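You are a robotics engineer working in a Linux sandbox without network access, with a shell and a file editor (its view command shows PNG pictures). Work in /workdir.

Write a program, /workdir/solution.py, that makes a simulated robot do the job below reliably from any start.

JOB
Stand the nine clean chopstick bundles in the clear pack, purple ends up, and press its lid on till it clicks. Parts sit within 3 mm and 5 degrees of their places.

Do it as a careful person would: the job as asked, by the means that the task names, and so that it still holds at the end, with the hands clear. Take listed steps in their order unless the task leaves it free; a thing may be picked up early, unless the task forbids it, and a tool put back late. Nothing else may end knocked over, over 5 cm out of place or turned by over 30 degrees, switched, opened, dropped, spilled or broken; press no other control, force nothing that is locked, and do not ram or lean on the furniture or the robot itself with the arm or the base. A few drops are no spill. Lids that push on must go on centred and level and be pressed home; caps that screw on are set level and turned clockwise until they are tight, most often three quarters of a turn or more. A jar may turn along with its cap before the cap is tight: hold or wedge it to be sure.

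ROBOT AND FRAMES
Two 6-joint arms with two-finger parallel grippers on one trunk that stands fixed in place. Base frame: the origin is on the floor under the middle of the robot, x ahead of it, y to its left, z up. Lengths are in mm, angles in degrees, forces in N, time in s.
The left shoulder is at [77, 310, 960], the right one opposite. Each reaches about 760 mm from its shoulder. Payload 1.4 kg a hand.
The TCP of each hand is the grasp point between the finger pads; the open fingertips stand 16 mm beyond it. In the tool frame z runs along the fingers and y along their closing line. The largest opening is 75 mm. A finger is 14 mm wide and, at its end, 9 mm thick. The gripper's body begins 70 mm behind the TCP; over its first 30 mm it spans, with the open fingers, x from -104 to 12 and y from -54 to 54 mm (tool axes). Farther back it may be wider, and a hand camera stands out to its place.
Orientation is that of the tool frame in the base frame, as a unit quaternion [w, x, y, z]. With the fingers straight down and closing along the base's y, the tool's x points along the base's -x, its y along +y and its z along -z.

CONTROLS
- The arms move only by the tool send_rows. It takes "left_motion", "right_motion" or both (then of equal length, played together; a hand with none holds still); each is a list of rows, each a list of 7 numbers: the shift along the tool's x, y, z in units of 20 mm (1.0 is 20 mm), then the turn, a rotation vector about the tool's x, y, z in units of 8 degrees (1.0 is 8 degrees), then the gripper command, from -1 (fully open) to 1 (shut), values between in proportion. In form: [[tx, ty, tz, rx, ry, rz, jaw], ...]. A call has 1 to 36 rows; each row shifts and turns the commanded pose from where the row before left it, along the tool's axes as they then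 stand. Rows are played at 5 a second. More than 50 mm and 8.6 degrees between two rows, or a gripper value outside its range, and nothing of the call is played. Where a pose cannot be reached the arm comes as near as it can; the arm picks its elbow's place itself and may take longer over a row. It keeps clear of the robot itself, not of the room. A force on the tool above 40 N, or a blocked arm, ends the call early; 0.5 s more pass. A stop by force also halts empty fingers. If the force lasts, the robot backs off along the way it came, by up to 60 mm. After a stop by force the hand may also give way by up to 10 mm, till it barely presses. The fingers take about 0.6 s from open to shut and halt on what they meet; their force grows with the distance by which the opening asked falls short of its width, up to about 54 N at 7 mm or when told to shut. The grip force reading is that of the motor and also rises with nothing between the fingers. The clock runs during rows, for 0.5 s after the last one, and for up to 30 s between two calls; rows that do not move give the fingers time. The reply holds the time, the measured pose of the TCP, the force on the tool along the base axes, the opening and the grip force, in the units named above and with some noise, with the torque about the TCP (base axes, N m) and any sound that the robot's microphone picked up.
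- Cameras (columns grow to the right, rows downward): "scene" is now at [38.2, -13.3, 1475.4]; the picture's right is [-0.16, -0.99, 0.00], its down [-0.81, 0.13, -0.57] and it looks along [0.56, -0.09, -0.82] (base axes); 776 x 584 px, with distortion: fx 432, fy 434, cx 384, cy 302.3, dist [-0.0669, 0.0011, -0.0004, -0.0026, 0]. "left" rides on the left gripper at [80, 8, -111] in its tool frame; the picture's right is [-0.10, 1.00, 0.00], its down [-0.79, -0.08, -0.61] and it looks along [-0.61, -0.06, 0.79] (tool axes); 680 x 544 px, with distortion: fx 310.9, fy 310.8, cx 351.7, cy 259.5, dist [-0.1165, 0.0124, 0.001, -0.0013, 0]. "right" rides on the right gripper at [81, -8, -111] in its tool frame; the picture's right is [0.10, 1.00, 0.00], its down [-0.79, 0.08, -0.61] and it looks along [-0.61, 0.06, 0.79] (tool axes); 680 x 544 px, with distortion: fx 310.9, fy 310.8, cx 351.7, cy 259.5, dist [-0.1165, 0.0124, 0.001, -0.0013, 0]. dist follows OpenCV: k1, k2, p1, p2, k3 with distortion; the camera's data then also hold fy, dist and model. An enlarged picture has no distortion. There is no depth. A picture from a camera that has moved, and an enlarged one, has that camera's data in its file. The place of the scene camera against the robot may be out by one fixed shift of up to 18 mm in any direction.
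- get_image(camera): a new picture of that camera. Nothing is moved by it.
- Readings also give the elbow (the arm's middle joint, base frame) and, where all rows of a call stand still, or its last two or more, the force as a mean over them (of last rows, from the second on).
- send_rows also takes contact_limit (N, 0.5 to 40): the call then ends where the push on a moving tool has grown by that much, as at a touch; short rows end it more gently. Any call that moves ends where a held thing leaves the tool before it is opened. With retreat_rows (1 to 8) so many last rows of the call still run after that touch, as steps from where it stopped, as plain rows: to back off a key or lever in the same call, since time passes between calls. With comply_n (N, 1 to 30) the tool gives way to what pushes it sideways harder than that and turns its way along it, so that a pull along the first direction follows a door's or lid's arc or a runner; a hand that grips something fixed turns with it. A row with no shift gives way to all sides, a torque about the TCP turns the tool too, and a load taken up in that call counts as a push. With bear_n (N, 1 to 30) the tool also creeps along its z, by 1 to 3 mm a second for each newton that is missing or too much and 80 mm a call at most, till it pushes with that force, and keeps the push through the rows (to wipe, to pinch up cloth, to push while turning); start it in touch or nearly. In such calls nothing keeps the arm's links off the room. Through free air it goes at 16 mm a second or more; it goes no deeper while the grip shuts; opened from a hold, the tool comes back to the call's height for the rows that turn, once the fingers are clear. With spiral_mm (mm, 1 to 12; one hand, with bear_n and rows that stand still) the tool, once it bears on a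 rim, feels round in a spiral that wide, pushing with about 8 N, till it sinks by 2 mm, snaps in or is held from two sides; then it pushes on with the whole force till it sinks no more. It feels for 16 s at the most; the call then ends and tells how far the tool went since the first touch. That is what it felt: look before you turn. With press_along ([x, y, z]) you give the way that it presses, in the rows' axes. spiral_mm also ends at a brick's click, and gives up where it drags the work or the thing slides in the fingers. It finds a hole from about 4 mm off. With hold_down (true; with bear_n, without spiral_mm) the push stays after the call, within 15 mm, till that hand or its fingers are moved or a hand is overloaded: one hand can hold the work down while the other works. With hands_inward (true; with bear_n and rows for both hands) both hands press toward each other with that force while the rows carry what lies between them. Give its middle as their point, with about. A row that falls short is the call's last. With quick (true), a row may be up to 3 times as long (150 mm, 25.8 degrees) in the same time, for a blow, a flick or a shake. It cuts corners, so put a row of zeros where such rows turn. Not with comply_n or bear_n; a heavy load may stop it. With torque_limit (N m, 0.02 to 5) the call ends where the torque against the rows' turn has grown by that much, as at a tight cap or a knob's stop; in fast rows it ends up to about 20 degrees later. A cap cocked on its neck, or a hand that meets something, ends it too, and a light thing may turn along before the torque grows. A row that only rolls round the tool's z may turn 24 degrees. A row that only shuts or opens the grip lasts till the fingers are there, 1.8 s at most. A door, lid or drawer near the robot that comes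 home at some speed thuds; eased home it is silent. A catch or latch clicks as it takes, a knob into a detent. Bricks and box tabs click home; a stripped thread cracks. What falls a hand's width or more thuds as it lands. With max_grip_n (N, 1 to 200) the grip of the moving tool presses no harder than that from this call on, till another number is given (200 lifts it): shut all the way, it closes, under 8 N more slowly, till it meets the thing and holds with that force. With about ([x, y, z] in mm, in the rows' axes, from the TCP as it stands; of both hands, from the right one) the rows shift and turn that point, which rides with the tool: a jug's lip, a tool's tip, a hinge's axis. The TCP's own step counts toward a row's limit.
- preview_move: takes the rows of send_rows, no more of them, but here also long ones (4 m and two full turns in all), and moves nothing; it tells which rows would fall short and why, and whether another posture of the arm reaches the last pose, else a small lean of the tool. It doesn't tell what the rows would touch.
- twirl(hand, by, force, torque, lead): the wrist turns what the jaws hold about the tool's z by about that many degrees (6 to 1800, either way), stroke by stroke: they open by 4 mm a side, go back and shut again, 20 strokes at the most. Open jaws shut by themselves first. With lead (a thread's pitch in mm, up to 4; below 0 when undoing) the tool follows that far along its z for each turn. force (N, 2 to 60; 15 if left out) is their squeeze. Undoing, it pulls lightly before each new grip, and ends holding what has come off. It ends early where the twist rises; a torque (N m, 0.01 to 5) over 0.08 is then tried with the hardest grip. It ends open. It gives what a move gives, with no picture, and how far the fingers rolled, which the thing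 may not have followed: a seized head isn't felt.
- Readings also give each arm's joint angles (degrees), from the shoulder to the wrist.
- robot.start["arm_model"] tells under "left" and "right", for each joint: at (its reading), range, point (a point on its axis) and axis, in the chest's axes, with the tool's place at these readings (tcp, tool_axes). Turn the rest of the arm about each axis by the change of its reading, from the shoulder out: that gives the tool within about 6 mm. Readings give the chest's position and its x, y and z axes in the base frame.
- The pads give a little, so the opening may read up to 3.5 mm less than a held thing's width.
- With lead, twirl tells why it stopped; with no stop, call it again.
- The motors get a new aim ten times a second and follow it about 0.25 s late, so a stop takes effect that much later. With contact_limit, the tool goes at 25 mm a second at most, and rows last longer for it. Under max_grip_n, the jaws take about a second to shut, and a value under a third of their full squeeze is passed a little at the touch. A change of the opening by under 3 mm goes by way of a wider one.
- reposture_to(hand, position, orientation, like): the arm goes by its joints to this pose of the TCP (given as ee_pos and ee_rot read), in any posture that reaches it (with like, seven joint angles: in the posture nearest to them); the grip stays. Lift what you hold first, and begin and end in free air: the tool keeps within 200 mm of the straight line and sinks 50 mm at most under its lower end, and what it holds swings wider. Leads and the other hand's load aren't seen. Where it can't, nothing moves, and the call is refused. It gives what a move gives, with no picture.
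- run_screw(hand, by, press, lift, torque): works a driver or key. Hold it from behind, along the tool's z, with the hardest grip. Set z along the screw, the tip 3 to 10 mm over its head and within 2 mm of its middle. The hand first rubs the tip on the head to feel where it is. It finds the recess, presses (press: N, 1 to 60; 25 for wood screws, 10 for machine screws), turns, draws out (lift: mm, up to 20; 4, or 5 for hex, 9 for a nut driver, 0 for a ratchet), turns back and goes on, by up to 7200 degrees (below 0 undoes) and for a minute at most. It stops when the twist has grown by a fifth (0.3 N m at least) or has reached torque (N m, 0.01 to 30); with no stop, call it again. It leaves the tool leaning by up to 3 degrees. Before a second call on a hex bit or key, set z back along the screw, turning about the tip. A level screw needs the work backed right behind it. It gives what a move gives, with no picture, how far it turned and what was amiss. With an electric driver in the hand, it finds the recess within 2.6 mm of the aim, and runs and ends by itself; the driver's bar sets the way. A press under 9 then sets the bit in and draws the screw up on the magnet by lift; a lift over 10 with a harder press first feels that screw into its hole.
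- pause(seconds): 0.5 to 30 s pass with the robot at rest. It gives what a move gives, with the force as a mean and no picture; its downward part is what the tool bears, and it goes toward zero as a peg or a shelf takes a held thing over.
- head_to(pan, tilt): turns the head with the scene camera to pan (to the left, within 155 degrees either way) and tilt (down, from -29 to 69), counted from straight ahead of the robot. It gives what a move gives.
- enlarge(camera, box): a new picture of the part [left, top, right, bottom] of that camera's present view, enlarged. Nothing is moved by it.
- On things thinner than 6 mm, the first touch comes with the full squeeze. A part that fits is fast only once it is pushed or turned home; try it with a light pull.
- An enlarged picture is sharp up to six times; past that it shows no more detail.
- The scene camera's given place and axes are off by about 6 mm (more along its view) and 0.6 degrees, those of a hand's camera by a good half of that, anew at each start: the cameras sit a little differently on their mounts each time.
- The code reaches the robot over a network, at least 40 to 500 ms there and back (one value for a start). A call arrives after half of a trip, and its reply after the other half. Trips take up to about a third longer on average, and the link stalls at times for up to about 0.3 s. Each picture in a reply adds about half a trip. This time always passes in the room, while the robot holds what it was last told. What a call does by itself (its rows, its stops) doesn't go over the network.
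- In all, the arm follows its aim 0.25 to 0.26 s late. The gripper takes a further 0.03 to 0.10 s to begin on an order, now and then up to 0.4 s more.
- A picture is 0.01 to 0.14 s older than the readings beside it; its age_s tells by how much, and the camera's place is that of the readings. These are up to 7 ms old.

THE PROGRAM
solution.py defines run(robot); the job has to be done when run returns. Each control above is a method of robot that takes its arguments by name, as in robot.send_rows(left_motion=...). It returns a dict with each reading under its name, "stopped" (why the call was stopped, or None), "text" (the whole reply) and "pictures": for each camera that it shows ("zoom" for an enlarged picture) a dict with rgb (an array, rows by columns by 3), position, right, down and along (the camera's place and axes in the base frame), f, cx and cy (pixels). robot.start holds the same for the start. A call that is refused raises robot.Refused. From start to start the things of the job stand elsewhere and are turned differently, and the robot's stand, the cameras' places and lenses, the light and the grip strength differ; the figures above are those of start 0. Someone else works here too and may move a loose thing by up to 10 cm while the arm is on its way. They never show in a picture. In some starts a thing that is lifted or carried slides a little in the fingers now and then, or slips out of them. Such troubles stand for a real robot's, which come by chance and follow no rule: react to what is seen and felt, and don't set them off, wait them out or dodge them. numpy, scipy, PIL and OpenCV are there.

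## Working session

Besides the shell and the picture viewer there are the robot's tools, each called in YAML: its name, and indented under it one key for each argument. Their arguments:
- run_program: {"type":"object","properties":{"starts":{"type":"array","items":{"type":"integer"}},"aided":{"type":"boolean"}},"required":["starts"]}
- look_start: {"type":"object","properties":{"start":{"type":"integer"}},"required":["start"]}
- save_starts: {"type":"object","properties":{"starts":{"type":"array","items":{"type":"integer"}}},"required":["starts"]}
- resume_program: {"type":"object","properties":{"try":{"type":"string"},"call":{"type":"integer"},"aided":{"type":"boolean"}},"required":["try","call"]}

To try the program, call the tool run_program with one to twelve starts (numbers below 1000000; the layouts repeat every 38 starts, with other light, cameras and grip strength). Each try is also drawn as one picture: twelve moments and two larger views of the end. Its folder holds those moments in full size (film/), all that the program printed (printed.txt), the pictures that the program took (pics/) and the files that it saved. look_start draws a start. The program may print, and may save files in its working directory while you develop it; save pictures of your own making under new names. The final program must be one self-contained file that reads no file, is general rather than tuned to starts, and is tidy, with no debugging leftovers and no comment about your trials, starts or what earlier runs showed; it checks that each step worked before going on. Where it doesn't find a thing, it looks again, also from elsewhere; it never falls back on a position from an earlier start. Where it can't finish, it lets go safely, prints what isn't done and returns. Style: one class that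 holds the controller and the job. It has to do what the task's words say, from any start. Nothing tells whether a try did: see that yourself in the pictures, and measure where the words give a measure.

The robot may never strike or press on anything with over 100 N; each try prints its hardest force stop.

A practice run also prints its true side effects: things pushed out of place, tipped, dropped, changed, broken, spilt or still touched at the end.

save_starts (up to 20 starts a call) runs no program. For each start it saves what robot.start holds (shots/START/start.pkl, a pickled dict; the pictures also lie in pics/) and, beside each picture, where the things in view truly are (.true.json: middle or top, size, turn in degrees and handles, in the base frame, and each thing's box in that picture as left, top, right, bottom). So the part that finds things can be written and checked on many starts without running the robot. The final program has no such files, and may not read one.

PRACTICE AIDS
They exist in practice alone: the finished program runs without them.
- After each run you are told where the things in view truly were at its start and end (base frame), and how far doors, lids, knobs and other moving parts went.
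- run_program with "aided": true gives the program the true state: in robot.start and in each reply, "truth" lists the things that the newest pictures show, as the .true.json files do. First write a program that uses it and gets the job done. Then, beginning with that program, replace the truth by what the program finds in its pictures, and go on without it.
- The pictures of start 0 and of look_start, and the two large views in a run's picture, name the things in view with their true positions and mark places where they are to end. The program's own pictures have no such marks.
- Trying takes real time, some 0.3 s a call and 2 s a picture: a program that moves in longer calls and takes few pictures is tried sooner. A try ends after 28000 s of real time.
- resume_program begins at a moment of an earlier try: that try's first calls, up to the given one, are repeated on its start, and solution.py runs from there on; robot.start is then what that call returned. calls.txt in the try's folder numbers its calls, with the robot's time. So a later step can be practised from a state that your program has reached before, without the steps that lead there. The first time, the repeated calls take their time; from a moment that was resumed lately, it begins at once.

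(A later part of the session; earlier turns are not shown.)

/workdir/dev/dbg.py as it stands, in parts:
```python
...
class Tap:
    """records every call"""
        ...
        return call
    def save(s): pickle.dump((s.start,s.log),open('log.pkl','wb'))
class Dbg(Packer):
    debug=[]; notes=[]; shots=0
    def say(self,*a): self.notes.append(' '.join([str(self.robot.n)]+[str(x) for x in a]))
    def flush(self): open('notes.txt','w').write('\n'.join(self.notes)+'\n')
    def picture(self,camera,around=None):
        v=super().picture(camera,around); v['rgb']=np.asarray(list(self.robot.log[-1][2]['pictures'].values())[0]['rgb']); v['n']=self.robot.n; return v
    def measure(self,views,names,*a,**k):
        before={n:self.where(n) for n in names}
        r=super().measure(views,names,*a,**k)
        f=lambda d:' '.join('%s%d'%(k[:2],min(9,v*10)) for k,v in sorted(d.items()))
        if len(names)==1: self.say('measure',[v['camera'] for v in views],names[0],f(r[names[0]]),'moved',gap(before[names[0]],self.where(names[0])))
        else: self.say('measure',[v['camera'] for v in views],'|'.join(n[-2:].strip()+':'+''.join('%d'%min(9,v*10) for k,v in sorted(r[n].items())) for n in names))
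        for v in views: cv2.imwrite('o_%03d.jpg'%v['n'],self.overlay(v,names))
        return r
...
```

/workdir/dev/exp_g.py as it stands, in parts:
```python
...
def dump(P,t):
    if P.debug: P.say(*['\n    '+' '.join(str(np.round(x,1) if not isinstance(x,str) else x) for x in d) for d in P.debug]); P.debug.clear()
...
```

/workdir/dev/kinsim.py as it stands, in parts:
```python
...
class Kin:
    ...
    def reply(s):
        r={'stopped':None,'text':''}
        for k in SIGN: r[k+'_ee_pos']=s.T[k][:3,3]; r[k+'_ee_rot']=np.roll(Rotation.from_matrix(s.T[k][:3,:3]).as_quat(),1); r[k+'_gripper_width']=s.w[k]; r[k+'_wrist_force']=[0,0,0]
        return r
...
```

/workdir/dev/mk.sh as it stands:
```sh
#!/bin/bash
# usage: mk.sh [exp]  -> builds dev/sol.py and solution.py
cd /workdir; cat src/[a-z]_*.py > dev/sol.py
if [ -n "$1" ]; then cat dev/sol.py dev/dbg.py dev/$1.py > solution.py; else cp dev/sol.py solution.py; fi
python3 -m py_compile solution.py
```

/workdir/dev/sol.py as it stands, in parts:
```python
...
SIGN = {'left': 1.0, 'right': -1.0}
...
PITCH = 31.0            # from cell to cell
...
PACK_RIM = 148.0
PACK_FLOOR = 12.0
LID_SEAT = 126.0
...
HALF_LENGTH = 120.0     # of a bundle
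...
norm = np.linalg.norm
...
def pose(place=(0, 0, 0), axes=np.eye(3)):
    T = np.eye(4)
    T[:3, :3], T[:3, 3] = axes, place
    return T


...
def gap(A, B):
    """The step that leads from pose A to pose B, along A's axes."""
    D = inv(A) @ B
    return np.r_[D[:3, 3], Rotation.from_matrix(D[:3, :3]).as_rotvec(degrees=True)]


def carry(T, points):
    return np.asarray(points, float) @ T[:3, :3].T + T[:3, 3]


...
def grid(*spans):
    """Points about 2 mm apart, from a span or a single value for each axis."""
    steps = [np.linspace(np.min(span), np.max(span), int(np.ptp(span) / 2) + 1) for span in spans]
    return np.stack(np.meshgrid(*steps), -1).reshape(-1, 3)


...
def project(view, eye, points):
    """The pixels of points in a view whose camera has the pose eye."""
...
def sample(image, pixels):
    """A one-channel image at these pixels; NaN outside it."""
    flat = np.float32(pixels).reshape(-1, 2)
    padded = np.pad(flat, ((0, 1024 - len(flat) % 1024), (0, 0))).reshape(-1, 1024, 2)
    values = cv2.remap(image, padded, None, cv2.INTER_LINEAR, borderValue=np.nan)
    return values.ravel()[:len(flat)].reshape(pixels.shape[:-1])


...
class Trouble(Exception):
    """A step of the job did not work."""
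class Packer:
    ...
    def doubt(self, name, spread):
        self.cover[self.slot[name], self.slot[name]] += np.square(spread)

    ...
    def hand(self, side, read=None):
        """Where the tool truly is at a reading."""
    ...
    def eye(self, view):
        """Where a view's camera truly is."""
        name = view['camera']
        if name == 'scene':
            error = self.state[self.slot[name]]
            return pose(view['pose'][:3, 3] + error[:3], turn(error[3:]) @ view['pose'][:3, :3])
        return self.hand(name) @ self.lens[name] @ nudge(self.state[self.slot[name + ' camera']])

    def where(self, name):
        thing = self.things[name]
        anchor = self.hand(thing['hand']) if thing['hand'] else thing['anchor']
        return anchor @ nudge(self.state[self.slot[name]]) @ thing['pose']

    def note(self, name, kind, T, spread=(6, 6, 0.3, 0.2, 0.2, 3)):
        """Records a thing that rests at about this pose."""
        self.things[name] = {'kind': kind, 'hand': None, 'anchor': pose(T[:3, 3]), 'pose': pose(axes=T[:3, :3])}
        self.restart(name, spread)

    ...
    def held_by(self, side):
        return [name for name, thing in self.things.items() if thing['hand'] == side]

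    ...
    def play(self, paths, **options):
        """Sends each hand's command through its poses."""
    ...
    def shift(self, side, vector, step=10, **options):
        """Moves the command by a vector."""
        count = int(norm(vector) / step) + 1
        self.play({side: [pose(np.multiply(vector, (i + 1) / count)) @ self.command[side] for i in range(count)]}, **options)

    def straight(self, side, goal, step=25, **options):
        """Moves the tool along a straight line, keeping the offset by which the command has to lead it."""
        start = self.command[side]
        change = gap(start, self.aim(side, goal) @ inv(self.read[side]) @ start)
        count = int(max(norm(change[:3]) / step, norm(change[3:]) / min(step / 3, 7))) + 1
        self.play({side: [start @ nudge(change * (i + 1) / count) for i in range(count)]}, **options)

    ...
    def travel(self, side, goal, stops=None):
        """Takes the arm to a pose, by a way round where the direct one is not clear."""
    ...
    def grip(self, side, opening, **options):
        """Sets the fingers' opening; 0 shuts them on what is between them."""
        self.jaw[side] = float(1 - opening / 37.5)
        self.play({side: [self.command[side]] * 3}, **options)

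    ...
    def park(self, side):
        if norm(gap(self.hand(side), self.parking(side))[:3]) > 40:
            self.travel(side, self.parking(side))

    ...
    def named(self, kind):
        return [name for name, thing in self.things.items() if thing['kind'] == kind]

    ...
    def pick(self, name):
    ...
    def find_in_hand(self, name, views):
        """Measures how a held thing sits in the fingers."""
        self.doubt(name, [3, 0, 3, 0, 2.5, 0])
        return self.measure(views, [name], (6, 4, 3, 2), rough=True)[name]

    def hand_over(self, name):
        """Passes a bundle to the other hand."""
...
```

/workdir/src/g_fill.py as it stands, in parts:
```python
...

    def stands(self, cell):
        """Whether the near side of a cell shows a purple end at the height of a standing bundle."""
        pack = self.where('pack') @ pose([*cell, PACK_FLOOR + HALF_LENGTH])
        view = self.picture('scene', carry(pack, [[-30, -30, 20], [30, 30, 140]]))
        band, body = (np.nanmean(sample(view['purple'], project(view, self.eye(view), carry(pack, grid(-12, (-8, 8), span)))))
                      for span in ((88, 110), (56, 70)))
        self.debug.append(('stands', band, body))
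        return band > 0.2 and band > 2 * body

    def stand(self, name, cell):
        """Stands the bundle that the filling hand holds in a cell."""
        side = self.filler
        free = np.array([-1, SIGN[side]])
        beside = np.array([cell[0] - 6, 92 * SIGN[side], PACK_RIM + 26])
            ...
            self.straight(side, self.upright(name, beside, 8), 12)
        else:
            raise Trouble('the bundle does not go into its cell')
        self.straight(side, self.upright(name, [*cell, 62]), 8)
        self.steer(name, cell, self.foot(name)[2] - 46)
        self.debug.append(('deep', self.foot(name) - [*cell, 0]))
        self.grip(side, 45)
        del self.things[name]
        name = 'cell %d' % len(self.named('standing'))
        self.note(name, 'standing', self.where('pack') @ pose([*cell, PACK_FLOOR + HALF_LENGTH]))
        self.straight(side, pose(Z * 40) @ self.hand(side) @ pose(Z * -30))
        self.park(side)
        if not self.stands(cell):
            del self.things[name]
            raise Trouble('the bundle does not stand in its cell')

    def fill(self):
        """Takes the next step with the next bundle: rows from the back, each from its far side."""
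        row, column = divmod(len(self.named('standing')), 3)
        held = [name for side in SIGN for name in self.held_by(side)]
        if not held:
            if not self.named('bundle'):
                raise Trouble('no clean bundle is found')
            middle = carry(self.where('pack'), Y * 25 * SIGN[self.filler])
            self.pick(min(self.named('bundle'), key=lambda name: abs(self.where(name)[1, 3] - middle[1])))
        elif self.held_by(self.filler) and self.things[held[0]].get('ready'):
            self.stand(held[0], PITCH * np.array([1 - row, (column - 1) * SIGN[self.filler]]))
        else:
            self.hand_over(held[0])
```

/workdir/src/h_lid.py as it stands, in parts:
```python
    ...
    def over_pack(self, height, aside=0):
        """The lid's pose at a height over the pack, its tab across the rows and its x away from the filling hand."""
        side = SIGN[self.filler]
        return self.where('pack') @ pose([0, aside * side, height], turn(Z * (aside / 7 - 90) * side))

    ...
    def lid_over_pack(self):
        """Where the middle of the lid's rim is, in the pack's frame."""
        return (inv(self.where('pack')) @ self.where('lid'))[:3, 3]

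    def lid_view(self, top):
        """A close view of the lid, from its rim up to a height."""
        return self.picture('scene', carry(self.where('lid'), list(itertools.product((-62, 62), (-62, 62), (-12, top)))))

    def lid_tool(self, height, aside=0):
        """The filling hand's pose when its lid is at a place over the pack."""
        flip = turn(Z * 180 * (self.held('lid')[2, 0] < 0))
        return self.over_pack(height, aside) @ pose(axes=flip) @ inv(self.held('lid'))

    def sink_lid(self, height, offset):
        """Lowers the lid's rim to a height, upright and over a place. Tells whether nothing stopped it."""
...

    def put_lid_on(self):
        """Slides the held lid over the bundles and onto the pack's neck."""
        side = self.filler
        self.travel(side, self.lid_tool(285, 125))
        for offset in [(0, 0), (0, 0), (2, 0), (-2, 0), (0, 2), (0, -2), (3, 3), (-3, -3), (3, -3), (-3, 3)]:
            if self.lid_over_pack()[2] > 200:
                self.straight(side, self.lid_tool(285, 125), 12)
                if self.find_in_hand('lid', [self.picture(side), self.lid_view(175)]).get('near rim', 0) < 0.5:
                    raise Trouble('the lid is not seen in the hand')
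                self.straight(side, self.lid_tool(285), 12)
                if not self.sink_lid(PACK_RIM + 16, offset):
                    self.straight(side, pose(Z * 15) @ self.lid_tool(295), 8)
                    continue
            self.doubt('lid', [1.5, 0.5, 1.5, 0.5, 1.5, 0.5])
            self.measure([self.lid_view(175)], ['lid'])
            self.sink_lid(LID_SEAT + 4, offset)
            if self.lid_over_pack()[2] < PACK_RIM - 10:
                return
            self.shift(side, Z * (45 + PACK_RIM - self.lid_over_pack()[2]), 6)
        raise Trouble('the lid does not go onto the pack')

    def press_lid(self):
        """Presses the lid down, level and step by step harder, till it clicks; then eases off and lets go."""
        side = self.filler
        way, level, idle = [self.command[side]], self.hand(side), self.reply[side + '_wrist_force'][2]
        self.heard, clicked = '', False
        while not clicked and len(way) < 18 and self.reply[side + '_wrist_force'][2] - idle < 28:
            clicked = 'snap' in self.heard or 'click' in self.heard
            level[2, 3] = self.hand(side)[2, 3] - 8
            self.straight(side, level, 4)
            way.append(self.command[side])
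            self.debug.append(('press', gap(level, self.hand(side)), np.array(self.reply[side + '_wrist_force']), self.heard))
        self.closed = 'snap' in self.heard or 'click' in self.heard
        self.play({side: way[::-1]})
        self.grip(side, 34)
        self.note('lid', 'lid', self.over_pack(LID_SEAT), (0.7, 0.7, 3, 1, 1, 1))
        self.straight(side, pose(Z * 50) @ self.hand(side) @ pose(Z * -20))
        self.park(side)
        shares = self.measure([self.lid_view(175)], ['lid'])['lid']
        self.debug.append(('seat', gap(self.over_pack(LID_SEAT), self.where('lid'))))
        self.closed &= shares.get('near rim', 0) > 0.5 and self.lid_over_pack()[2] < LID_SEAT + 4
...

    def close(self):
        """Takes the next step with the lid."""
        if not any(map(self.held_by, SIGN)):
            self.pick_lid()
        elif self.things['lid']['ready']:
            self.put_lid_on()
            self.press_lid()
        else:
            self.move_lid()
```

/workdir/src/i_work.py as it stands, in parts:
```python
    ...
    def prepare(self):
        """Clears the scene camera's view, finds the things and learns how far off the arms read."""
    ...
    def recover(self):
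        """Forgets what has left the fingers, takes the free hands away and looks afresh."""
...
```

```bash
cd /workdir; cat runs/020_start4/notes.txt | cut -c1-170 | head -110
```

```text
3 measure ['right'] lid fa9 ne9 ta6 moved [-0.3  2.1  0.   0.  -0.   0.4]
5 measure ['right'] lid ta6 moved [-0.5  0.4  0.   0.   0.   0.4]
10 picked {'left': 54.7, 'right': 3.1} [('lid', [660.0, 56.0, 838.0], 37.0, 3, [753.0, 923.0])]
14 measure ['right', 'scene'] lid ne9 ta4 moved [ 0.  -1.   1.2 -0.3 -0.2  0. ]
33 measure ['scene'] lid ne9 ta7 moved [-0.6  1.1 -0.5  0.3  0.1 -0.1]
40 
    rim [ -0.9  -0.3 161.9] [ 0.1 -0.2 -0.6] 0 
    rim [ -0.2   0.5 157.3] [-0.1 -0.1 -0.4] 5 
    rim [ -0.3  -0.3 152.5] [ 0.  -0.1 -0.5] 5 
    rim [  2.1   0.9 147.6] [-0.1  0.3  0.3] 5 
    rim [ -1.2   0.5 142.3] [0.2 0.2 0.1] 5 
    rim [ -1.2  -0.6 137.3] [ 0.1  0.  -0.3] 5 
    rim [  0.3  -0.2 132.6] [ 0.2 -0.1 -0. ] 5 
    rim [ -0.6   0.2 127.6] [ 0.2  0.  -0.1] 5
42 measure ['scene'] lid ne9 ta6 moved [-0.6  0.  -0.7 -0.   0.1  0.1]
42 up [ -1.4  -1.  175.9] [('lid', [437.0, 51.0, 998.0], 90.0, 2, [914.0, 1082.0])]
54 (2, 0) True
54 
    rim [  2.1   0.1 146.7] [-0.1  0.2  0.2] 5 
    rim [  1.4  -0.9 141.7] [-0.  -0.2  0.1] 5 
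    rim [  1.   -0.8 136.5] [ 0.  -0.4 -0.3] 5 
    rim [  1.9  -0.4 129.9] [-0.  -0.2 -0.4] 5
55 zoom [  1.9  -0.4 129.9] [-1.9, -0.6, -0.1] [('lid', [437.0, 52.0, 953.0], 90.0, 1, [870.0, 1036.0])]
57 measure ['scene'] lid ne9 ta5 moved [ 0.4 -0.  -0.1 -0.  -0.   0. ]
57 up [  1.1   1.4 178.2] [('lid', [439.0, 53.0, 1000.0], 90.0, 1, [916.0, 1084.0])]
70 (-2, 0) True
70 
    rim [ -1.5   0.7 144.1] [0.1 0.1 0.1] 5 
    rim [ -1.6   0.9 140.4] [-0.   0.   0.2] 5 
    rim [ -1.2   0.3 135.3] [-0.1  0.1  0.2] 5 
    rim [ -0.9   0.2 130. ] [-0.1  0.1  0.2] 5
71 zoom [ -0.9   0.2 130. ] [0.9, -0.1, 1.0] [('lid', [434.0, 51.0, 953.0], 90.0, 0, [870.0, 1035.0])]
73 measure ['scene'] lid ne9 ta5 moved [-0.  -0.2  0.2 -0.1 -0.   0. ]
73 up [ -3.8  -1.1 177. ] [('lid', [434.0, 50.0, 999.0], 90.0, 1, [915.0, 1083.0])]
86 (0, 2) False
86 
    rim [  1.1   3.5 146.9] [0.1 0.4 0.5] 5 
    rim [  1.5   5.1 147.1] [-0.   0.8  0.6] 10 
    rim [  2.1   5.1 147.2] [0.2 1.1 1. ] 15 
    rim [  2.4   4.9 147.4] [0.4 1.1 1.1] 20
87 zoom [  2.4   4.9 147.4] [1.2, 0.0, 5.2] [('lid', [436.0, 54.0, 971.0], 90.0, 1, [888.0, 1055.0])]
89 measure ['scene'] lid ne9 ta5 moved [ 0.4  0.4 -0.2  0.1  0.1 -0. ]
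89 up [ -6.5  -4.1 157.2] [('lid', [433.0, 49.0, 979.0], 90.0, 3, [893.0, 1065.0])]
98 (0, -2) True
98 
    rim [  0.9  -1.5 142.3] [-0.1  0.3  0.5] 10 
    rim [  0.6  -1.6 136.2] [-0.3  0.3  0.3] 5 
    rim [  0.9  -1.6 131.9] [-0.   0.3  0.1] 5 
    rim [  0.4  -1.6 126.4] [0.1 0.3 0. ] 5
99 zoom [  0.4  -1.6 126.4] [0.3, -0.1, -1.1] [('lid', [436.0, 49.0, 950.0], 90.0, 0, [867.0, 1033.0])]
101 measure ['scene'] lid ne8 ta5 moved [ 0.6  0.3 -0.3  0.1 -0.   0. ]
101 up [ -5.3  -3.6 177.3] [('lid', [433.0, 48.0, 1000.0], 90.0, 2, [915.0, 1085.0])]
114 (4, 0) False
114 
    rim [  4.7   1.8 146.7] [-0.1  0.3  0.2] 5 
    rim [  5.8   2.6 146.8] [-0.   0.8  0.5] 10 
    rim [  6.3   2.9 146.5] [-0.   1.3  0.7] 15 
    rim [  6.5   2.7 146.4] [0.1 1.3 0.8] 20
115 zoom [  6.5   2.7 146.4] [0.8, 1.1, 6.2] [('lid', [441.0, 50.0, 971.0], 90.0, 1, [888.0, 1055.0])]
117 measure ['scene'] lid ne9 ta5 moved [-1.1  0.   0.4 -0.   0.  -0.1]
117 up [ -3.8  -6.8 159.9] [('lid', [436.0, 45.0, 982.0], 90.0, 3, [896.0, 1068.0])]
126 (-4, 0) True
126 
    rim [ -3.2   1.6 144.2] [-0.3  0.4  0.7] 5 
    rim [ -2.7   0.6 141. ] [-0.3  0.4  0.7] 10 
    rim [ -2.4  -1.  134.6] [-0.2  0.   0.6] 5 
    rim [ -3.1   0.4 130. ] [-0.2  0.   0.4] 5
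127 zoom [ -3.1   0.4 130. ] [1.3, 0.6, 0.6] [('lid', [433.0, 51.0, 953.0], 90.0, 1, [870.0, 1036.0])]
129 measure ['scene'] lid ne9 ta6 moved [-0.3 -0.6  0.5 -0.2  0.   0.1]
129 up [ -6.3  -1.8 176.5] [('lid', [432.0, 50.0, 998.0], 90.0, 2, [913.0, 1082.0])]
142 (0, 4) False
142 
    rim [  0.7   5.1 147.4] [-0.   0.3  0.4] 5 
    rim [  1.3   5.7 147.3] [0.  0.6 0.6] 10 
    rim [  1.3   6.3 147.2] [-0.   0.8  0.7] 15 
    rim [  2.1   6.9 147.4] [0.2 1.2 1. ] 20
143 zoom [  2.1   6.9 147.4] [-0.6, -2.0, 6.8] [('lid', [436.0, 56.0, 971.0], 90.0, 1, [888.0, 1055.0])]
145 measure ['scene'] lid ne9 ta5 moved [ 0.1  0.3  0.1  0.1  0.  -0. ]
145 up [ -6.6  -0.8 158.3] [('lid', [433.0, 52.0, 980.0], 90.0, 3, [894.0, 1066.0])]
155 (0, -4) True
155 
    rim [  0.4  -3.  143.7] [0.2 0.5 0.7] 10 
    rim [  0.2  -3.3 138.2] [0.2 0.4 0.6] 15 
    rim [ -0.2  -3.4 133.6] [0.1 0.4 0.4] 5 
    rim [  0.   -3.5 127.6] [0.  0.3 0.5] 5
156 zoom [  0.   -3.5 127.6] [1.3, 1.2, -0.3] [('lid', [434.0, 48.0, 950.0], 90.0, 0, [868.0, 1033.0])]
158 measure ['scene'] lid ne9 ta5 moved [ 2.1  1.1 -1.1  0.3 -0.   0.1]
158 up [ -5.8  -6.2 173.1] [('lid', [432.0, 46.0, 996.0], 90.0, 2, [911.0, 1081.0])]
170 (0, 0) False
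170 
    rim [  1.3   1.8 146.7] [-0.1  0.5  0.3] 5 
    rim [  1.5   2.2 146.7] [0.2 0.7 0.8] 10 
    rim [  2.2   3.1 146.6] [0.  1.1 1. ] 15 
    rim [  2.5   2.4 146.7] [0.1 1.  1.2] 20
171 zoom [  2.5   2.4 146.7] [0.8, -0.4, 5.2] [('lid', [438.0, 50.0, 972.0], 90.0, 1, [888.0, 1055.0])]
193 measure ['scene'] lid ne2 ta0 moved [ 0.  -0.1  1.1 -0.   0.2 -0. ]
193 
    press [-7.5 -0.1 -1.   0.  -0.5 -0.3] [ 0.3 -1.   6.7]  
    press [-7.4 -0.2 -0.8 -0.2 -0.8 -0.6] [ 0.3 -2.6  8.1]  
    press [-7.7 -0.2 -0.8 -0.2 -0.9 -0.7] [ 0.  -1.1  9.8]  
    press [-7.3  0.  -0.4 -0.2 -0.8 -0.8] [-0.8 -1.2 10.5]  
    press [-7.5 -0.1 -0.5 -0.2 -0.7 -0.9] [ 0.3 -0.9 11.4]  
    press [-7.4 -1.  -0.  -0.1 -0.8 -1. ] [-0.1 -0.6 13.2]  
    press [-7.5 -1.1  0.1 -0.1 -1.  -1.4] [-1.1 -0.4 15.1]  
    press [-7.3 -0.8  0.5  0.  -0.7 -1.3] [-0.3 -0.4 16. ]  
    press [-7.7 -0.7  0.6  0.1 -1.  -2. ] [ 0.3 -0.7 17.6]  
    press [-6.9 -0.7  0.2  0.1 -0.6 -1.5] [ 0.7  0.6 18.4]  
    press [-7.2 -0.5 -0.2  0.2 -0.8 -1.4] [ 1.9  0.2 19.9]  
    press [-6.6 -0.7 -0.2  0.2 -0.6 -1.1] [-0.7  0.8 20.3]  
    press [-5.9 -0.7  0.4 -0.1 -0.4 -0.9] [-1.7 -0.4 21.2]  
```

```bash
cd /workdir; df -h . | tail -1; du -sh runs; python3 - <<'E'
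s=open('src/h_lid.py').read()
a=s.index("    def put_lid_on(self):"); b=s.index("    def close(self):")
s=s[:a]+'''    def put_lid_on(self):
        """Slides the held lid over the bundles and onto the pack's neck."""
        side = self.filler
        for offset in [(0, 0), (0, 0), (-2, 0), (0, -2), (2, 0), (0, 2), (-3, -3), (3, 3), (3, -3), (-3, 3)]:
            rim = self.lid_over_pack()
            if norm(rim[:2]) > 25 or rim[2] > 200:
                self.travel(side, self.lid_tool(285, 125))
                if self.find_in_hand('lid', [self.picture(side), self.lid_view()]).get('near rim', 0) < 0.5:
                    raise Trouble('the lid is not seen in the hand')
                self.straight(side, self.lid_tool(285), 12)
                if not self.sink_lid(PACK_RIM + 16, offset):
                    self.shift(side, Z * (315 - self.lid_over_pack()[2]), 6)
                    continue
            self.doubt('lid', [1.5, 0.5, 1.5, 0.5, 1.5, 0.5])
            self.measure([self.lid_view()], ['lid'])
            self.sink_lid(LID_SEAT + 4, offset)
            if self.lid_over_pack()[2] < PACK_RIM - 10:
                return
            self.shift(side, Z * (PACK_RIM + 48 - self.lid_over_pack()[2]), 6)
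        raise Trouble('the lid does not go onto the pack')

    def press_lid(self):
        """Presses the lid down, level and step by step harder, till it clicks; then eases off and lets go."""
        side = self.filler
        way, level, idle = [self.command[side]], self.hand(side), self.reply[side + '_wrist_force'][2]
        self.heard, clicks = '', []
        while sum(clicks) < 2 and len(way) < 20 and self.reply[side + '_wrist_force'][2] - idle < 28:
            level[2, 3] = self.hand(side)[2, 3] - 11
            self.straight(side, level, 4)
            way.append(self.command[side])
            clicks.append('snap' in self.heard or 'click' in self.heard)
            self.debug.append(('press', gap(level, self.hand(side)), np.array(self.reply[side + '_wrist_force']), self.heard))
        self.play({side: way[::-1]})
        self.grip(side, 34)
        self.note('lid', 'lid', self.over_pack(LID_SEAT), (0.7, 0.7, 3, 1, 1, 1))
        self.straight(side, pose(Z * 50) @ self.hand(side) @ pose(Z * -20))
        self.park(side)
        shares = self.measure([self.lid_view()], ['lid'])['lid']
        self.debug.append(('seat', gap(self.over_pack(LID_SEAT), self.where('lid'))))
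        self.closed = any(clicks) and shares.get('near rim', 0) > 0.5 and self.lid_over_pack()[2] < LID_SEAT + 5
        if not self.closed:
            raise Trouble('the lid is not home')

'''+s[b:]
s=s.replace('''    def lid_view(self, top):
        """A close view of the lid, from its rim up to a height."""
        return self.picture('scene', carry(self.where('lid'), list(itertools.product((-62, 62), (-62, 62), (-12, top)))))
''','''    def lid_view(self):
        corners = list(itertools.product((-62, 62), (-62, 62), (-12, 175)))
        return self.picture('scene', carry(self.where('lid'), corners))
''')
open('src/h_lid.py','w').write(s)

s=open('src/g_fill.py').read()
s=s.replace('''    def stands(self, cell):
        """Whether the near side of a cell shows a purple end at the height of a standing bundle."""
        pack = self.where('pack') @ pose([*cell, PACK_FLOOR + HALF_LENGTH])
        view = self.picture('scene', carry(pack, [[-30, -30, 20], [30, 30, 140]]))
        band, body = (np.nanmean(sample(view['purple'], project(view, self.eye(view), carry(pack, grid(-12, (-8, 8), span)))))
                      for span in ((88, 110), (56, 70)))
        self.debug.append(('stands', band, body))
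        return band > 0.2 and band > 2 * body

    def stand(self, name, cell):
        """Stands the bundle that the filling hand holds in a cell."""
        side = self.filler
''','''    def next_cell(self):
        """The rows are filled from the back, each from the side away from the filling hand."""
        row, column = divmod(len(self.named('standing')), 3)
        return PITCH * np.array([1 - row, (column - 1) * SIGN[self.filler]])

    def stands(self):
        """Whether the next cell shows a purple end at the height of a standing bundle."""
        T = self.where('pack') @ pose([*self.next_cell(), PACK_FLOOR + HALF_LENGTH])
        view = self.picture('scene', carry(T, [[-30, -30, 20], [30, 30, 140]]))
        band, body = (np.nanmean(sample(view['purple'], project(view, self.eye(view), carry(T, grid(-12, (-8, 8), span)))))
                      for span in ((88, 110), (56, 70)))
        self.debug.append(('stands', band, body))
        return band > 0.2 and band > 2 * body

    def count_cell(self):
        place = [*self.next_cell(), PACK_FLOOR + HALF_LENGTH]
        self.note('cell %d' % len(self.named('standing')), 'standing', self.where('pack') @ pose(place))

    def stand(self, name):
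        """Stands the bundle that the filling hand holds in the next cell."""
        side, cell = self.filler, self.next_cell()
''')
a=s.index("        name = 'cell %d' % len(self.named('standing'))\n        self.note(name")
s=s[:a]+'''        self.straight(side, pose(Z * 40) @ self.hand(side) @ pose(Z * -30))
        self.count_cell()
        self.park(side)
        del self.things[self.named('standing')[-1]]
        if not self.stands():
            raise Trouble('the bundle does not stand in its cell')
        self.count_cell()

    def fill(self):
        """Takes the next step with the next bundle."""
        held = [name for side in SIGN for name in self.held_by(side)]
        if not held:
            if not self.named('bundle'):
                raise Trouble('no clean bundle is found')
            middle = carry(self.where('pack'), Y * 25 * SIGN[self.filler])
            self.pick(min(self.named('bundle'), key=lambda name: abs(self.where(name)[1, 3] - middle[1])))
        elif self.held_by(self.filler) and self.things[held[0]].get('ready'):
            self.stand(held[0])
        else:
            self.hand_over(held[0])
'''
open('src/g_fill.py','w').write(s)
s=open('src/i_work.py').read()
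s+='''            while len(self.named('standing')) < 9 and self.stands():
                self.count_cell()

    def work(self):
        self.prepare()
        setbacks = 0
        while not self.closed and setbacks < 8:
            try:
                self.fill() if len(self.named('standing')) < 9 else self.close()
            except Trouble as trouble:
                print('Setback: %s.' % trouble)
                self.debug.append(('TROUBLE', str(trouble)))
                setbacks += 1
                self.recover()
'''
open('src/i_work.py','w').write(s)
open('dev/exp_h.py','w').write('''
class Notes(list):
    def append(s,d): s.P.say('  ',' '.join(str(np.round(x,2) if not isinstance(x,str) else x) for x in d))
def run(robot):
    t=Tap(robot); P=Dbg(t); P.debug=Notes(); P.debug.P=P
    try:
        P.work(); print('closed',P.closed,len(P.named('standing')))
    except Trouble as e: print('TROUBLE',e)
    finally: P.flush(); t.save()
''')
s=open('dev/dbg.py').read()
s=s.replace("    def save(s): pickle.dump((s.start,s.log),open('log.pkl','wb'))","""    def save(s):
        for name,k,r in s.log:
            for p in (r.get('pictures') or {}).values(): p['jpg']=cv2.imencode('.jpg',np.asarray(p.pop('rgb')),[1,96])[1]
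        pickle.dump((s.start,s.log),open('log.pkl','wb'))""")
open('dev/dbg.py','w').write(s)
E
cat dev/fake.py; dev/mk.sh exp_h
```

```text
/dev/vda        252G  3.1G   79G   4% /
1.4G	runs
import pickle,json,numpy as np,cv2,time
np.set_printoptions(precision=2,suppress=True,linewidth=200)
class Fake:
    def __init__(s,start): s.start=start; s.queue=[]
    def get_image(s,camera,**k): return s.queue.pop(0) if s.queue else s.start
    enlarge=get_image
def shot(n): return pickle.load(open(f'/workdir/shots/{n}/start.pkl','rb'))
def truth(n): return json.load(open(f'/workdir/shots/{n}/pics/000_scene.true.json'))['things']
class Replay:
    """feeds the logged replies of a run, in order"""
    class Refused(Exception): pass
    def __init__(s,run):
        import glob
        s.start,s.log=pickle.load(open(glob.glob(f'/workdir/runs/{run}*/log.pkl')[0] if not run.endswith('/') else f'/workdir/runs/{run}log.pkl','rb')); s.i=0
    def __getattr__(s,name):
        def call(**k):
            while s.log[s.i][0]!=name: s.i+=1
            s.i+=1; return s.log[s.i-1][2]
        return call
```

```bash
cd /workdir; python3 - <<'E'
s=open('dev/fake.py').read()
s=s.replace("; s.i=0\n","; s.i=0\n        for name,k,r in s.log:\n            for p in (r.get('pictures') or {}).values():\n                if 'jpg' in p: p['rgb']=cv2.imdecode(p['jpg'],1)\n")
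open('dev/fake.py','w').write(s)
E
```

```text
(no output)
```

run_program:
  starts: [39,43,46,49,53,57,62,66]
  aided: true

```text
start 39: the program ran to its end; ended at 949 s after 460 calls; force stops 0; side effects: none; picture: runs/021_start39/film.png
truly, at the start (base frame, mm): chopstick bundle middle [514.0, -39.0, 752.0], turned -81.0 degrees; chopstick bundle middle [435.0, 22.0, 752.0], turned -91.0 degrees; chopstick bundle middle [412.0, 87.0, 752.0], turned -91.0 degrees; chopstick bundle middle [453.0, 136.0, 752.0], turned -91.0 degrees; chopstick bundle middle [424.0, 192.0, 752.0], turned -89.0 degrees; chopstick bundle middle [420.0, -269.0, 752.0], turned -87.0 degrees; chopstick bundle middle [444.0, -379.0, 752.0], turned -89.0 degrees; chopstick bundle middle [449.0, -439.0, 752.0], turned -91.0 degrees; chopstick bundle middle [467.0, -511.0, 752.0], turned -96.0 degrees; clear lid middle [575.0, -170.0, 822.0], turned 98.0 degrees; yellow chopstick rest middle [320.0, -605.0, 748.0], turned 5.0 degrees; scrap tray middle [335.0, 445.0, 752.0], turned -90.0 degrees; thumb nut middle [460.0, 325.0, 747.0], turned -90.0 degrees; thumb nut middle [460.0, 375.0, 747.0], turned -90.0 degrees; blue chopstick rest middle [320.0, -675.0, 748.0], turned -6.0 degrees; cover clip middle [520.0, 325.0, 749.0], turned -90.0 degrees
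truly, at the end (base frame, mm): chopstick bundle middle [417.0, -179.0, 872.0], turned -90.0 degrees; chopstick bundle middle [418.0, -118.0, 872.0], turned -90.0 degrees; chopstick bundle middle [385.0, -179.0, 872.0], turned 90.0 degrees; chopstick bundle middle [385.0, -117.0, 872.0], turned -90.0 degrees; chopstick bundle middle [355.0, -148.0, 872.0], turned 91.0 degrees; chopstick bundle middle [415.0, -149.0, 872.0], turned -89.0 degrees; chopstick bundle middle [386.0, -148.0, 872.0], turned 89.0 degrees; chopstick bundle middle [355.0, -180.0, 872.0], turned -91.0 degrees; chopstick bundle middle [467.0, -511.0, 752.0], turned -96.0 degrees; clear lid middle [575.0, -170.0, 822.0], turned 98.0 degrees; scrap tray middle [335.0, 445.0, 752.0], turned -90.0 degrees; yellow chopstick rest middle [320.0, -605.0, 748.0], turned 5.0 degrees; element cover middle [420.0, 500.0, 747.0], turned -90.0 degrees; blue chopstick rest middle [320.0, -675.0, 748.0], turned -6.0 degrees; thumb nut middle [460.0, 375.0, 747.0], turned -90.0 degrees; spoilt bundle middle [433.0, -324.0, 752.0], turned -89.0 degrees
Setback: a bundle is not where it was.
Setback: a bundle is not where it was.
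Setback: a move was stopped: stopped in row 9 (right hand): the arm was blocked; the commanded pose is now the measured one.
Setback: a bundle is not where it was.
Setback: a bundle is not where it was.
Setback: a bundle is not where it was.
Setback: a bundle is not where it was.
Setback: a bundle is not where it was.
closed False 8

start 43: the program ran to its end; ended at 1278 s after 764 calls; force stops 0; side effects: shop lid is still touched; picture: runs/021_start43/film.png
truly, at the start (base frame, mm): chopstick bundle middle [518.0, 13.0, 752.0], turned -85.0 degrees; chopstick bundle middle [467.0, 76.0, 752.0], turned -89.0 degrees; chopstick bundle middle [474.0, 126.0, 752.0], turned -90.0 degrees; chopstick bundle middle [493.0, 186.0, 752.0], turned -92.0 degrees; chopstick bundle middle [474.0, 242.0, 752.0], turned -89.0 degrees; chopstick bundle middle [468.0, -224.0, 752.0], turned -88.0 degrees; chopstick bundle middle [513.0, -338.0, 752.0], turned -90.0 degrees; chopstick bundle middle [467.0, -385.0, 752.0], turned -92.0 degrees; chopstick bundle middle [505.0, -450.0, 752.0], turned -90.0 degrees; clear lid middle [658.0, -124.0, 822.0], turned 83.0 degrees; scrap tray middle [385.0, 495.0, 752.0], turned -90.0 degrees; yellow chopstick rest middle [370.0, -555.0, 748.0], turned 5.0 degrees; blue chopstick rest middle [370.0, -625.0, 748.0], turned -6.0 degrees; thumb nut middle [510.0, 425.0, 747.0], turned -90.0 degrees; element cover middle [470.0, 550.0, 747.0], turned -90.0 degrees; thumb nut middle [510.0, 375.0, 747.0], turned -90.0 degrees
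truly, at the end (base frame, mm): chopstick bundle middle [464.0, -131.0, 874.0], turned -89.0 degrees; chopstick bundle middle [466.0, -68.0, 873.0], turned 91.0 degrees; chopstick bundle middle [435.0, -132.0, 873.0], turned 91.0 degrees; chopstick bundle middle [433.0, -98.0, 873.0], turned -89.0 degrees; chopstick bundle middle [401.0, -99.0, 872.0], turned 91.0 degrees; chopstick bundle middle [466.0, -99.0, 873.0], turned -89.0 degrees; chopstick bundle middle [433.0, -69.0, 873.0], turned -89.0 degrees; chopstick bundle middle [405.0, -132.0, 873.0], turned -89.0 degrees; chopstick bundle middle [403.0, -70.0, 872.0], turned -89.0 degrees; clear lid middle [433.0, -98.0, 950.0], turned 91.0 degrees; clear pack middle [434.0, -100.0, 819.0], turned -89.0 degrees; yellow chopstick rest middle [370.0, -555.0, 748.0], turned 5.0 degrees; spoilt bundle middle [483.0, -274.0, 752.0], turned -89.0 degrees; blue chopstick rest middle [370.0, -625.0, 748.0], turned -6.0 degrees; green chopstick middle [550.0, -539.0, 758.0], turned 0.0 degrees; red chopstick middle [550.0, -567.0, 758.0], turned 0.0 degrees
Setback: a move was stopped: stopped in row 3 (left hand): the arm was blocked; the commanded pose is now the measured one.
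Setback: a move was stopped: stopped in row 3 (left hand): the arm was blocked; the commanded pose is now the measured one.
Setback: a move was stopped: stopped in row 3 (left hand): the arm was blocked; the commanded pose is now the measured one.
Setback: a move was stopped: stopped in row 3 (left hand): the arm was blocked; the commanded pose is now the measured one.
Setback: a move was stopped: stopped in row 3 (left hand): the arm was blocked; the commanded pose is now the measured one.
Setback: a move was stopped: stopped in row 3 (left hand): the arm was blocked; the commanded pose is now the measured one.
Setback: a move was stopped: stopped in row 3 (left hand): the arm was blocked; the commanded pose is now the measured one.
Setback: a move was stopped: stopped in row 3 (left hand): the arm was blocked; the commanded pose is now the measured one.
closed False 9

start 46: the program ran to its end; ended at 1265 s after 496 calls; force stops 0; side effects: none; picture: runs/021_start46/film.png
truly, at the start (base frame, mm): chopstick bundle middle [411.0, 18.0, 752.0], turned -94.0 degrees; chopstick bundle middle [394.0, 79.0, 752.0], turned -89.0 degrees; chopstick bundle middle [374.0, 132.0, 752.0], turned -92.0 degrees; chopstick bundle middle [401.0, 186.0, 752.0], turned -94.0 degrees; chopstick bundle middle [370.0, 244.0, 752.0], turned -90.0 degrees; chopstick bundle middle [445.0, -199.0, 752.0], turned -86.0 degrees; chopstick bundle middle [394.0, -329.0, 752.0], turned -89.0 degrees; chopstick bundle middle [369.0, -383.0, 752.0], turned -89.0 degrees; chopstick bundle middle [395.0, -464.0, 752.0], turned -86.0 degrees; clear lid middle [506.0, -81.0, 822.0], turned -101.0 degrees; clear pack middle [335.0, -100.0, 818.0], turned -90.0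 degrees; thumb nut middle [410.0, 375.0, 747.0], turned -90.0 degrees; spoilt bundle middle [383.0, -274.0, 752.0], turned -89.0 degrees; thumb nut middle [410.0, 425.0, 747.0], turned -90.0 degrees; cover clip middle [470.0, 375.0, 749.0], turned -90.0 degrees; scrap tray middle [285.0, 495.0, 752.0], turned -90.0 degrees
truly, at the end (base frame, mm): chopstick bundle middle [369.0, -130.0, 872.0], turned -90.0 degrees; chopstick bundle middle [367.0, -67.0, 872.0], turned -90.0 degrees; chopstick bundle middle [335.0, -129.0, 872.0], turned 89.0 degrees; chopstick bundle middle [334.0, -68.0, 872.0], turned -90.0 degrees; chopstick bundle middle [305.0, -98.0, 872.0], turned 90.0 degrees; chopstick bundle middle [366.0, -98.0, 872.0], turned -90.0 degrees; chopstick bundle middle [335.0, -98.0, 872.0], turned -90.0 degrees; chopstick bundle middle [303.0, -129.0, 872.0], turned -90.0 degrees; chopstick bundle middle [307.0, -67.0, 872.0], turned -89.0 degrees; clear lid middle [506.0, -81.0, 822.0], turned -101.0 degrees; scrap tray middle [285.0, 495.0, 752.0], turned -90.0 degrees; yellow chopstick rest middle [270.0, -555.0, 748.0], turned 5.0 degrees; element cover middle [370.0, 550.0, 747.0], turned -90.0 degrees; blue chopstick rest middle [270.0, -625.0, 748.0], turned -6.0 degrees; thumb nut middle [410.0, 425.0, 747.0], turned -90.0 degrees; thumb nut middle [410.0, 375.0, 747.0], turned -90.0 degrees
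Setback: the lid is not where it was.
Setback: the lid is not where it was.
Setback: the lid is not where it was.
Setback: the lid is not where it was.
Setback: the lid is not where it was.
Setback: the lid is not where it was.
Setback: the lid is not where it was.
Setback: the lid is not where it was.
closed False 9

start 49: the program ran to its end; ended at 958 s after 469 calls; force stops 0; side effects: none; picture: runs/021_start49/film.png
truly, at the start (base frame, mm): chopstick bundle middle [486.0, 55.0, 752.0], turned -86.0 degrees; chopstick bundle middle [462.0, 119.0, 752.0], turned -93.0 degrees; chopstick bundle middle [485.0, 185.0, 752.0], turned -89.0 degrees; chopstick bundle middle [483.0, 236.0, 752.0], turned -91.0 degrees; chopstick bundle middle [509.0, 285.0, 752.0], turned -89.0 degrees; chopstick bundle middle [477.0, -166.0, 752.0], turned -86.0 degrees; chopstick bundle middle [495.0, -279.0, 752.0], turned -89.0 degrees; chopstick bundle middle [509.0, -334.0, 752.0], turned -91.0 degrees; chopstick bundle middle [489.0, -436.0, 752.0], turned -95.0 degrees; clear lid middle [636.0, -58.0, 822.0], turned 164.0 degrees; yellow chopstick rest middle [370.0, -505.0, 748.0], turned 5.0 degrees; scrap tray middle [385.0, 545.0, 752.0], turned -90.0 degrees; blue chopstick rest middle [370.0, -575.0, 748.0], turned -6.0 degrees; thumb nut middle [510.0, 425.0, 747.0], turned -90.0 degrees; thumb nut middle [510.0, 475.0, 747.0], turned -90.0 degrees; element cover middle [470.0, 600.0, 747.0], turned -90.0 degrees
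truly, at the end (base frame, mm): chopstick bundle middle [468.0, -81.0, 872.0], turned -90.0 degrees; chopstick bundle middle [469.0, -20.0, 872.0], turned -91.0 degrees; chopstick bundle middle [436.0, -81.0, 872.0], turned 90.0 degrees; chopstick bundle middle [435.0, -21.0, 872.0], turned -90.0 degrees; chopstick bundle middle [406.0, -52.0, 872.0], turned 90.0 degrees; chopstick bundle middle [465.0, -50.0, 872.0], turned -90.0 degrees; chopstick bundle middle [438.0, -52.0, 872.0], turned -90.0 degrees; chopstick bundle middle [405.0, -81.0, 872.0], turned -90.0 degrees; chopstick bundle middle [403.0, -21.0, 872.0], turned -90.0 degrees; clear lid middle [436.0, -51.0, 949.0], turned 89.0 degrees; yellow chopstick rest middle [370.0, -505.0, 748.0], turned 5.0 degrees; blue chopstick rest middle [370.0, -575.0, 748.0], turned -6.0 degrees; scrap tray middle [385.0, 545.0, 752.0], turned -90.0 degrees; element cover middle [470.0, 600.0, 747.0], turned -90.0 degrees; thumb nut middle [510.0, 475.0, 747.0], turned -90.0 degrees; thumb nut middle [510.0, 425.0, 747.0], turned -90.0 degrees
closed True 9

start 53: the program ran to its end; ended at 173 s after 82 calls; force stops 0; side effects: none; picture: runs/021_start53/film.png
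truly, at the start (base frame, mm): chopstick bundle middle [456.0, 10.0, 752.0], turned -95.0 degrees; chopstick bundle middle [485.0, 67.0, 752.0], turned -90.0 degrees; chopstick bundle middle [435.0, 127.0, 752.0], turned -84.0 degrees; chopstick bundle middle [477.0, 189.0, 752.0], turned -91.0 degrees; chopstick bundle middle [461.0, 239.0, 752.0], turned -90.0 degrees; chopstick bundle middle [494.0, -218.0, 752.0], turned -95.0 degrees; chopstick bundle middle [507.0, -331.0, 752.0], turned -94.0 degrees; chopstick bundle middle [472.0, -384.0, 752.0], turned -92.0 degrees; chopstick bundle middle [449.0, -468.0, 752.0], turned -78.0 degrees; clear lid middle [615.0, -109.0, 822.0], turned 19.0 degrees; clear pack middle [435.0, -100.0, 818.0], turned -90.0 degrees; scrap tray middle [385.0, 495.0, 752.0], turned -90.0 degrees; spoilt bundle middle [483.0, -274.0, 752.0], turned -89.0 degrees; thumb nut middle [510.0, 425.0, 747.0], turned -90.0 degrees; thumb nut middle [510.0, 375.0, 747.0], turned -90.0 degrees; element cover middle [470.0, 550.0, 747.0], turned -90.0 degrees
truly, at the end (base frame, mm): chopstick bundle middle [469.0, -129.0, 872.0], turned -89.0 degrees; chopstick bundle middle [485.0, 67.0, 752.0], turned -90.0 degrees; chopstick bundle middle [435.0, 127.0, 752.0], turned -84.0 degrees; chopstick bundle middle [477.0, 189.0, 752.0], turned -91.0 degrees; chopstick bundle middle [461.0, 239.0, 752.0], turned -90.0 degrees; chopstick bundle middle [437.0, 122.0, 778.0], turned -95.0 degrees; chopstick bundle middle [507.0, -331.0, 752.0], turned -94.0 degrees; chopstick bundle middle [472.0, -384.0, 752.0], turned -92.0 degrees; chopstick bundle middle [449.0, -468.0, 752.0], turned -78.0 degrees; clear lid middle [669.0, -152.0, 822.0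], turned 20.0 degrees; yellow chopstick rest middle [370.0, -555.0, 748.0], turned 5.0 degrees; blue chopstick rest middle [370.0, -625.0, 748.0], turned -6.0 degrees; clear pack middle [436.0, -99.0, 818.0], turned -90.0 degrees; spoilt bundle middle [483.0, -274.0, 752.0], turned -89.0 degrees; green chopstick middle [550.0, -539.0, 758.0], turned 0.0 degrees; red chopstick middle [550.0, -567.0, 758.0], turned 0.0 degrees
Setback: the bundle is not seen in the hand.
TROUBLE a move was stopped: stopped in row 1 (left hand): the held thing left the tool; the commanded pose is now the measured one

start 57: the program ran to its end; ended at 1004 s after 443 calls; force stops 0; side effects: none; picture: runs/021_start57/film.png
truly, at the start (base frame, mm): chopstick bundle middle [477.0, 66.0, 752.0], turned -92.0 degrees; chopstick bundle middle [471.0, 118.0, 752.0], turned -88.0 degrees; chopstick bundle middle [469.0, 174.0, 752.0], turned -87.0 degrees; chopstick bundle middle [425.0, 225.0, 752.0], turned -89.0 degrees; chopstick bundle middle [400.0, 294.0, 752.0], turned -88.0 degrees; chopstick bundle middle [466.0, -171.0, 752.0], turned -93.0 degrees; chopstick bundle middle [435.0, -273.0, 752.0], turned -90.0 degrees; chopstick bundle middle [437.0, -334.0, 752.0], turned -93.0 degrees; chopstick bundle middle [449.0, -415.0, 752.0], turned -96.0 degrees; clear lid middle [561.0, -44.0, 822.0], turned 118.0 degrees; clear pack middle [385.0, -50.0, 818.0], turned -90.0 degrees; scrap tray middle [335.0, 545.0, 752.0], turned -90.0 degrees; spoilt bundle middle [433.0, -224.0, 752.0], turned -89.0 degrees; thumb nut middle [460.0, 425.0, 747.0], turned -90.0 degrees; thumb nut middle [460.0, 475.0, 747.0], turned -90.0 degrees; element cover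 middle [420.0, 600.0, 747.0], turned -90.0 degrees
truly, at the end (base frame, mm): chopstick bundle middle [417.0, -80.0, 872.0], turned -90.0 degrees; chopstick bundle middle [418.0, -50.0, 872.0], turned -90.0 degrees; chopstick bundle middle [387.0, -80.0, 872.0], turned 90.0 degrees; chopstick bundle middle [387.0, -20.0, 872.0], turned -90.0 degrees; chopstick bundle middle [354.0, -49.0, 872.0], turned 90.0 degrees; chopstick bundle middle [417.0, -20.0, 872.0], turned -90.0 degrees; chopstick bundle middle [387.0, -50.0, 872.0], turned 90.0 degrees; chopstick bundle middle [353.0, -82.0, 872.0], turned -90.0 degrees; chopstick bundle middle [353.0, -18.0, 872.0], turned -90.0 degrees; clear lid middle [266.0, 311.0, 811.0], turned -13.0 degrees; yellow chopstick rest middle [320.0, -505.0, 748.0], turned 5.0 degrees; blue chopstick rest middle [320.0, -575.0, 748.0], turned -6.0 degrees; clear pack middle [386.0, -50.0, 818.0], turned -90.0 degrees; green chopstick middle [500.0, -489.0, 758.0], turned 0.0 degrees; red chopstick middle [500.0, -517.0, 758.0], turned 0.0 degrees; black chopstick middle [500.0, -545.0, 758.0], turned 0.0 degrees
Setback: the lid is not seen in the hand.
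Setback: a move was stopped: stopped in row 1 (left hand): the held thing left the tool; the commanded pose is now the measured one.
Setback: the lid is not seen in the hand.
Setback: the lid is not seen in the hand.
Setback: the lid is not seen in the hand.
Setback: the lid is not seen in the hand.
Setback: the lid is not seen in the hand.
Setback: the lid is not seen in the hand.
closed False 9

start 62: the program ran to its end; ended at 949 s after 449 calls; force stops 0; side effects: none; picture: runs/021_start62/film.png
truly, at the start (base frame, mm): chopstick bundle middle [477.0, 25.0, 752.0], turned -90.0 degrees; chopstick bundle middle [485.0, 72.0, 752.0], turned -91.0 degrees; chopstick bundle middle [450.0, 118.0, 752.0], turned -90.0 degrees; chopstick bundle middle [492.0, 181.0, 752.0], turned -85.0 degrees; chopstick bundle middle [474.0, 242.0, 752.0], turned -89.0 degrees; chopstick bundle middle [505.0, -211.0, 752.0], turned -88.0 degrees; chopstick bundle middle [553.0, -329.0, 752.0], turned -91.0 degrees; chopstick bundle middle [474.0, -377.0, 752.0], turned -88.0 degrees; chopstick bundle middle [535.0, -477.0, 752.0], turned -81.0 degrees; clear lid middle [652.0, -92.0, 822.0], turned -56.0 degrees; scrap tray middle [385.0, 495.0, 752.0], turned -90.0 degrees; yellow chopstick rest middle [370.0, -555.0, 748.0], turned 5.0 degrees; blue chopstick rest middle [370.0, -625.0, 748.0], turned -6.0 degrees; thumb nut middle [510.0, 425.0, 747.0], turned -90.0 degrees; element cover middle [470.0, 550.0, 747.0], turned -90.0 degrees; thumb nut middle [510.0, 375.0, 747.0], turned -90.0 degrees
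truly, at the end (base frame, mm): chopstick bundle middle [467.0, -130.0, 872.0], turned -90.0 degrees; chopstick bundle middle [468.0, -69.0, 872.0], turned -90.0 degrees; chopstick bundle middle [403.0, 132.0, 753.0], turned -153.0 degrees; chopstick bundle middle [436.0, -99.0, 872.0], turned -90.0 degrees; chopstick bundle middle [403.0, -130.0, 872.0], turned 90.0 degrees; chopstick bundle middle [465.0, -100.0, 872.0], turned -90.0 degrees; chopstick bundle middle [436.0, -130.0, 872.0], turned -90.0 degrees; chopstick bundle middle [435.0, -70.0, 872.0], turned -90.0 degrees; chopstick bundle middle [403.0, -101.0, 872.0], turned -90.0 degrees; clear lid middle [652.0, -92.0, 822.0], turned -56.0 degrees; scrap tray middle [385.0, 495.0, 752.0], turned -90.0 degrees; yellow chopstick rest middle [370.0, -555.0, 748.0], turned 5.0 degrees; blue chopstick rest middle [370.0, -625.0, 748.0], turned -6.0 degrees; element cover middle [470.0, 550.0, 747.0], turned -90.0 degrees; thumb nut middle [510.0, 425.0, 747.0], turned -90.0 degrees; thumb nut middle [510.0, 375.0, 747.0], turned -90.0 degrees
Setback: a move was stopped: stopped in row 17 (left hand): the held thing left the tool; the commanded pose is now the measured one.
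Setback: no clean bundle is found.
Setback: no clean bundle is found.
Setback: no clean bundle is found.
Setback: no clean bundle is found.
Setback: no clean bundle is found.
Setback: no clean bundle is found.
Setback: no clean bundle is found.
closed False 8

start 66: the program ran to its end; ended at 1007 s after 497 calls; force stops 0; side effects: none; picture: runs/021_start66/film.png
truly, at the start (base frame, mm): chopstick bundle middle [442.0, -37.0, 752.0], turned -89.0 degrees; chopstick bundle middle [424.0, 19.0, 752.0], turned -85.0 degrees; chopstick bundle middle [443.0, 83.0, 752.0], turned -89.0 degrees; chopstick bundle middle [419.0, 131.0, 752.0], turned -90.0 degrees; chopstick bundle middle [409.0, 187.0, 752.0], turned -87.0 degrees; chopstick bundle middle [437.0, -247.0, 752.0], turned -84.0 degrees; chopstick bundle middle [456.0, -380.0, 752.0], turned -93.0 degrees; chopstick bundle middle [432.0, -433.0, 752.0], turned -90.0 degrees; chopstick bundle middle [548.0, -497.0, 752.0], turned -85.0 degrees; clear lid middle [521.0, -135.0, 822.0], turned -168.0 degrees; clear pack middle [385.0, -150.0, 818.0], turned -90.0 degrees; scrap tray middle [335.0, 445.0, 752.0], turned -90.0 degrees; spoilt bundle middle [433.0, -324.0, 752.0], turned -89.0 degrees; thumb nut middle [460.0, 375.0, 747.0], turned -90.0 degrees; element cover middle [420.0, 500.0, 747.0], turned -90.0 degrees; thumb nut middle [460.0, 325.0, 747.0], turned -90.0 degrees
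truly, at the end (base frame, mm): chopstick bundle middle [417.0, -181.0, 872.0], turned -90.0 degrees; chopstick bundle middle [418.0, -150.0, 872.0], turned -91.0 degrees; chopstick bundle middle [417.0, -118.0, 872.0], turned 90.0 degrees; chopstick bundle middle [387.0, -180.0, 872.0], turned -90.0 degrees; chopstick bundle middle [356.0, -181.0, 872.0], turned 90.0 degrees; chopstick bundle middle [437.0, -247.0, 752.0], turned -84.0 degrees; chopstick bundle middle [385.0, -150.0, 872.0], turned -90.0 degrees; chopstick bundle middle [387.0, -118.0, 872.0], turned -89.0 degrees; chopstick bundle middle [356.0, -150.0, 872.0], turned -91.0 degrees; clear lid middle [521.0, -135.0, 822.0], turned -168.0 degrees; scrap tray middle [335.0, 445.0, 752.0], turned -90.0 degrees; yellow chopstick rest middle [320.0, -605.0, 748.0], turned 5.0 degrees; element cover middle [420.0, 500.0, 747.0], turned -90.0 degrees; blue chopstick rest middle [320.0, -675.0, 748.0], turned -6.0 degrees; thumb nut middle [460.0, 375.0, 747.0], turned -90.0 degrees; spoilt bundle middle [433.0, -324.0, 752.0], turned -89.0 degrees
Setback: a bundle is not where it was.
Setback: a bundle is not where it was.
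Setback: a bundle is not where it was.
Setback: no clean bundle is found.
Setback: no clean bundle is found.
Setback: no clean bundle is found.
Setback: no clean bundle is found.
Setback: no clean bundle is found.
closed False 8
```

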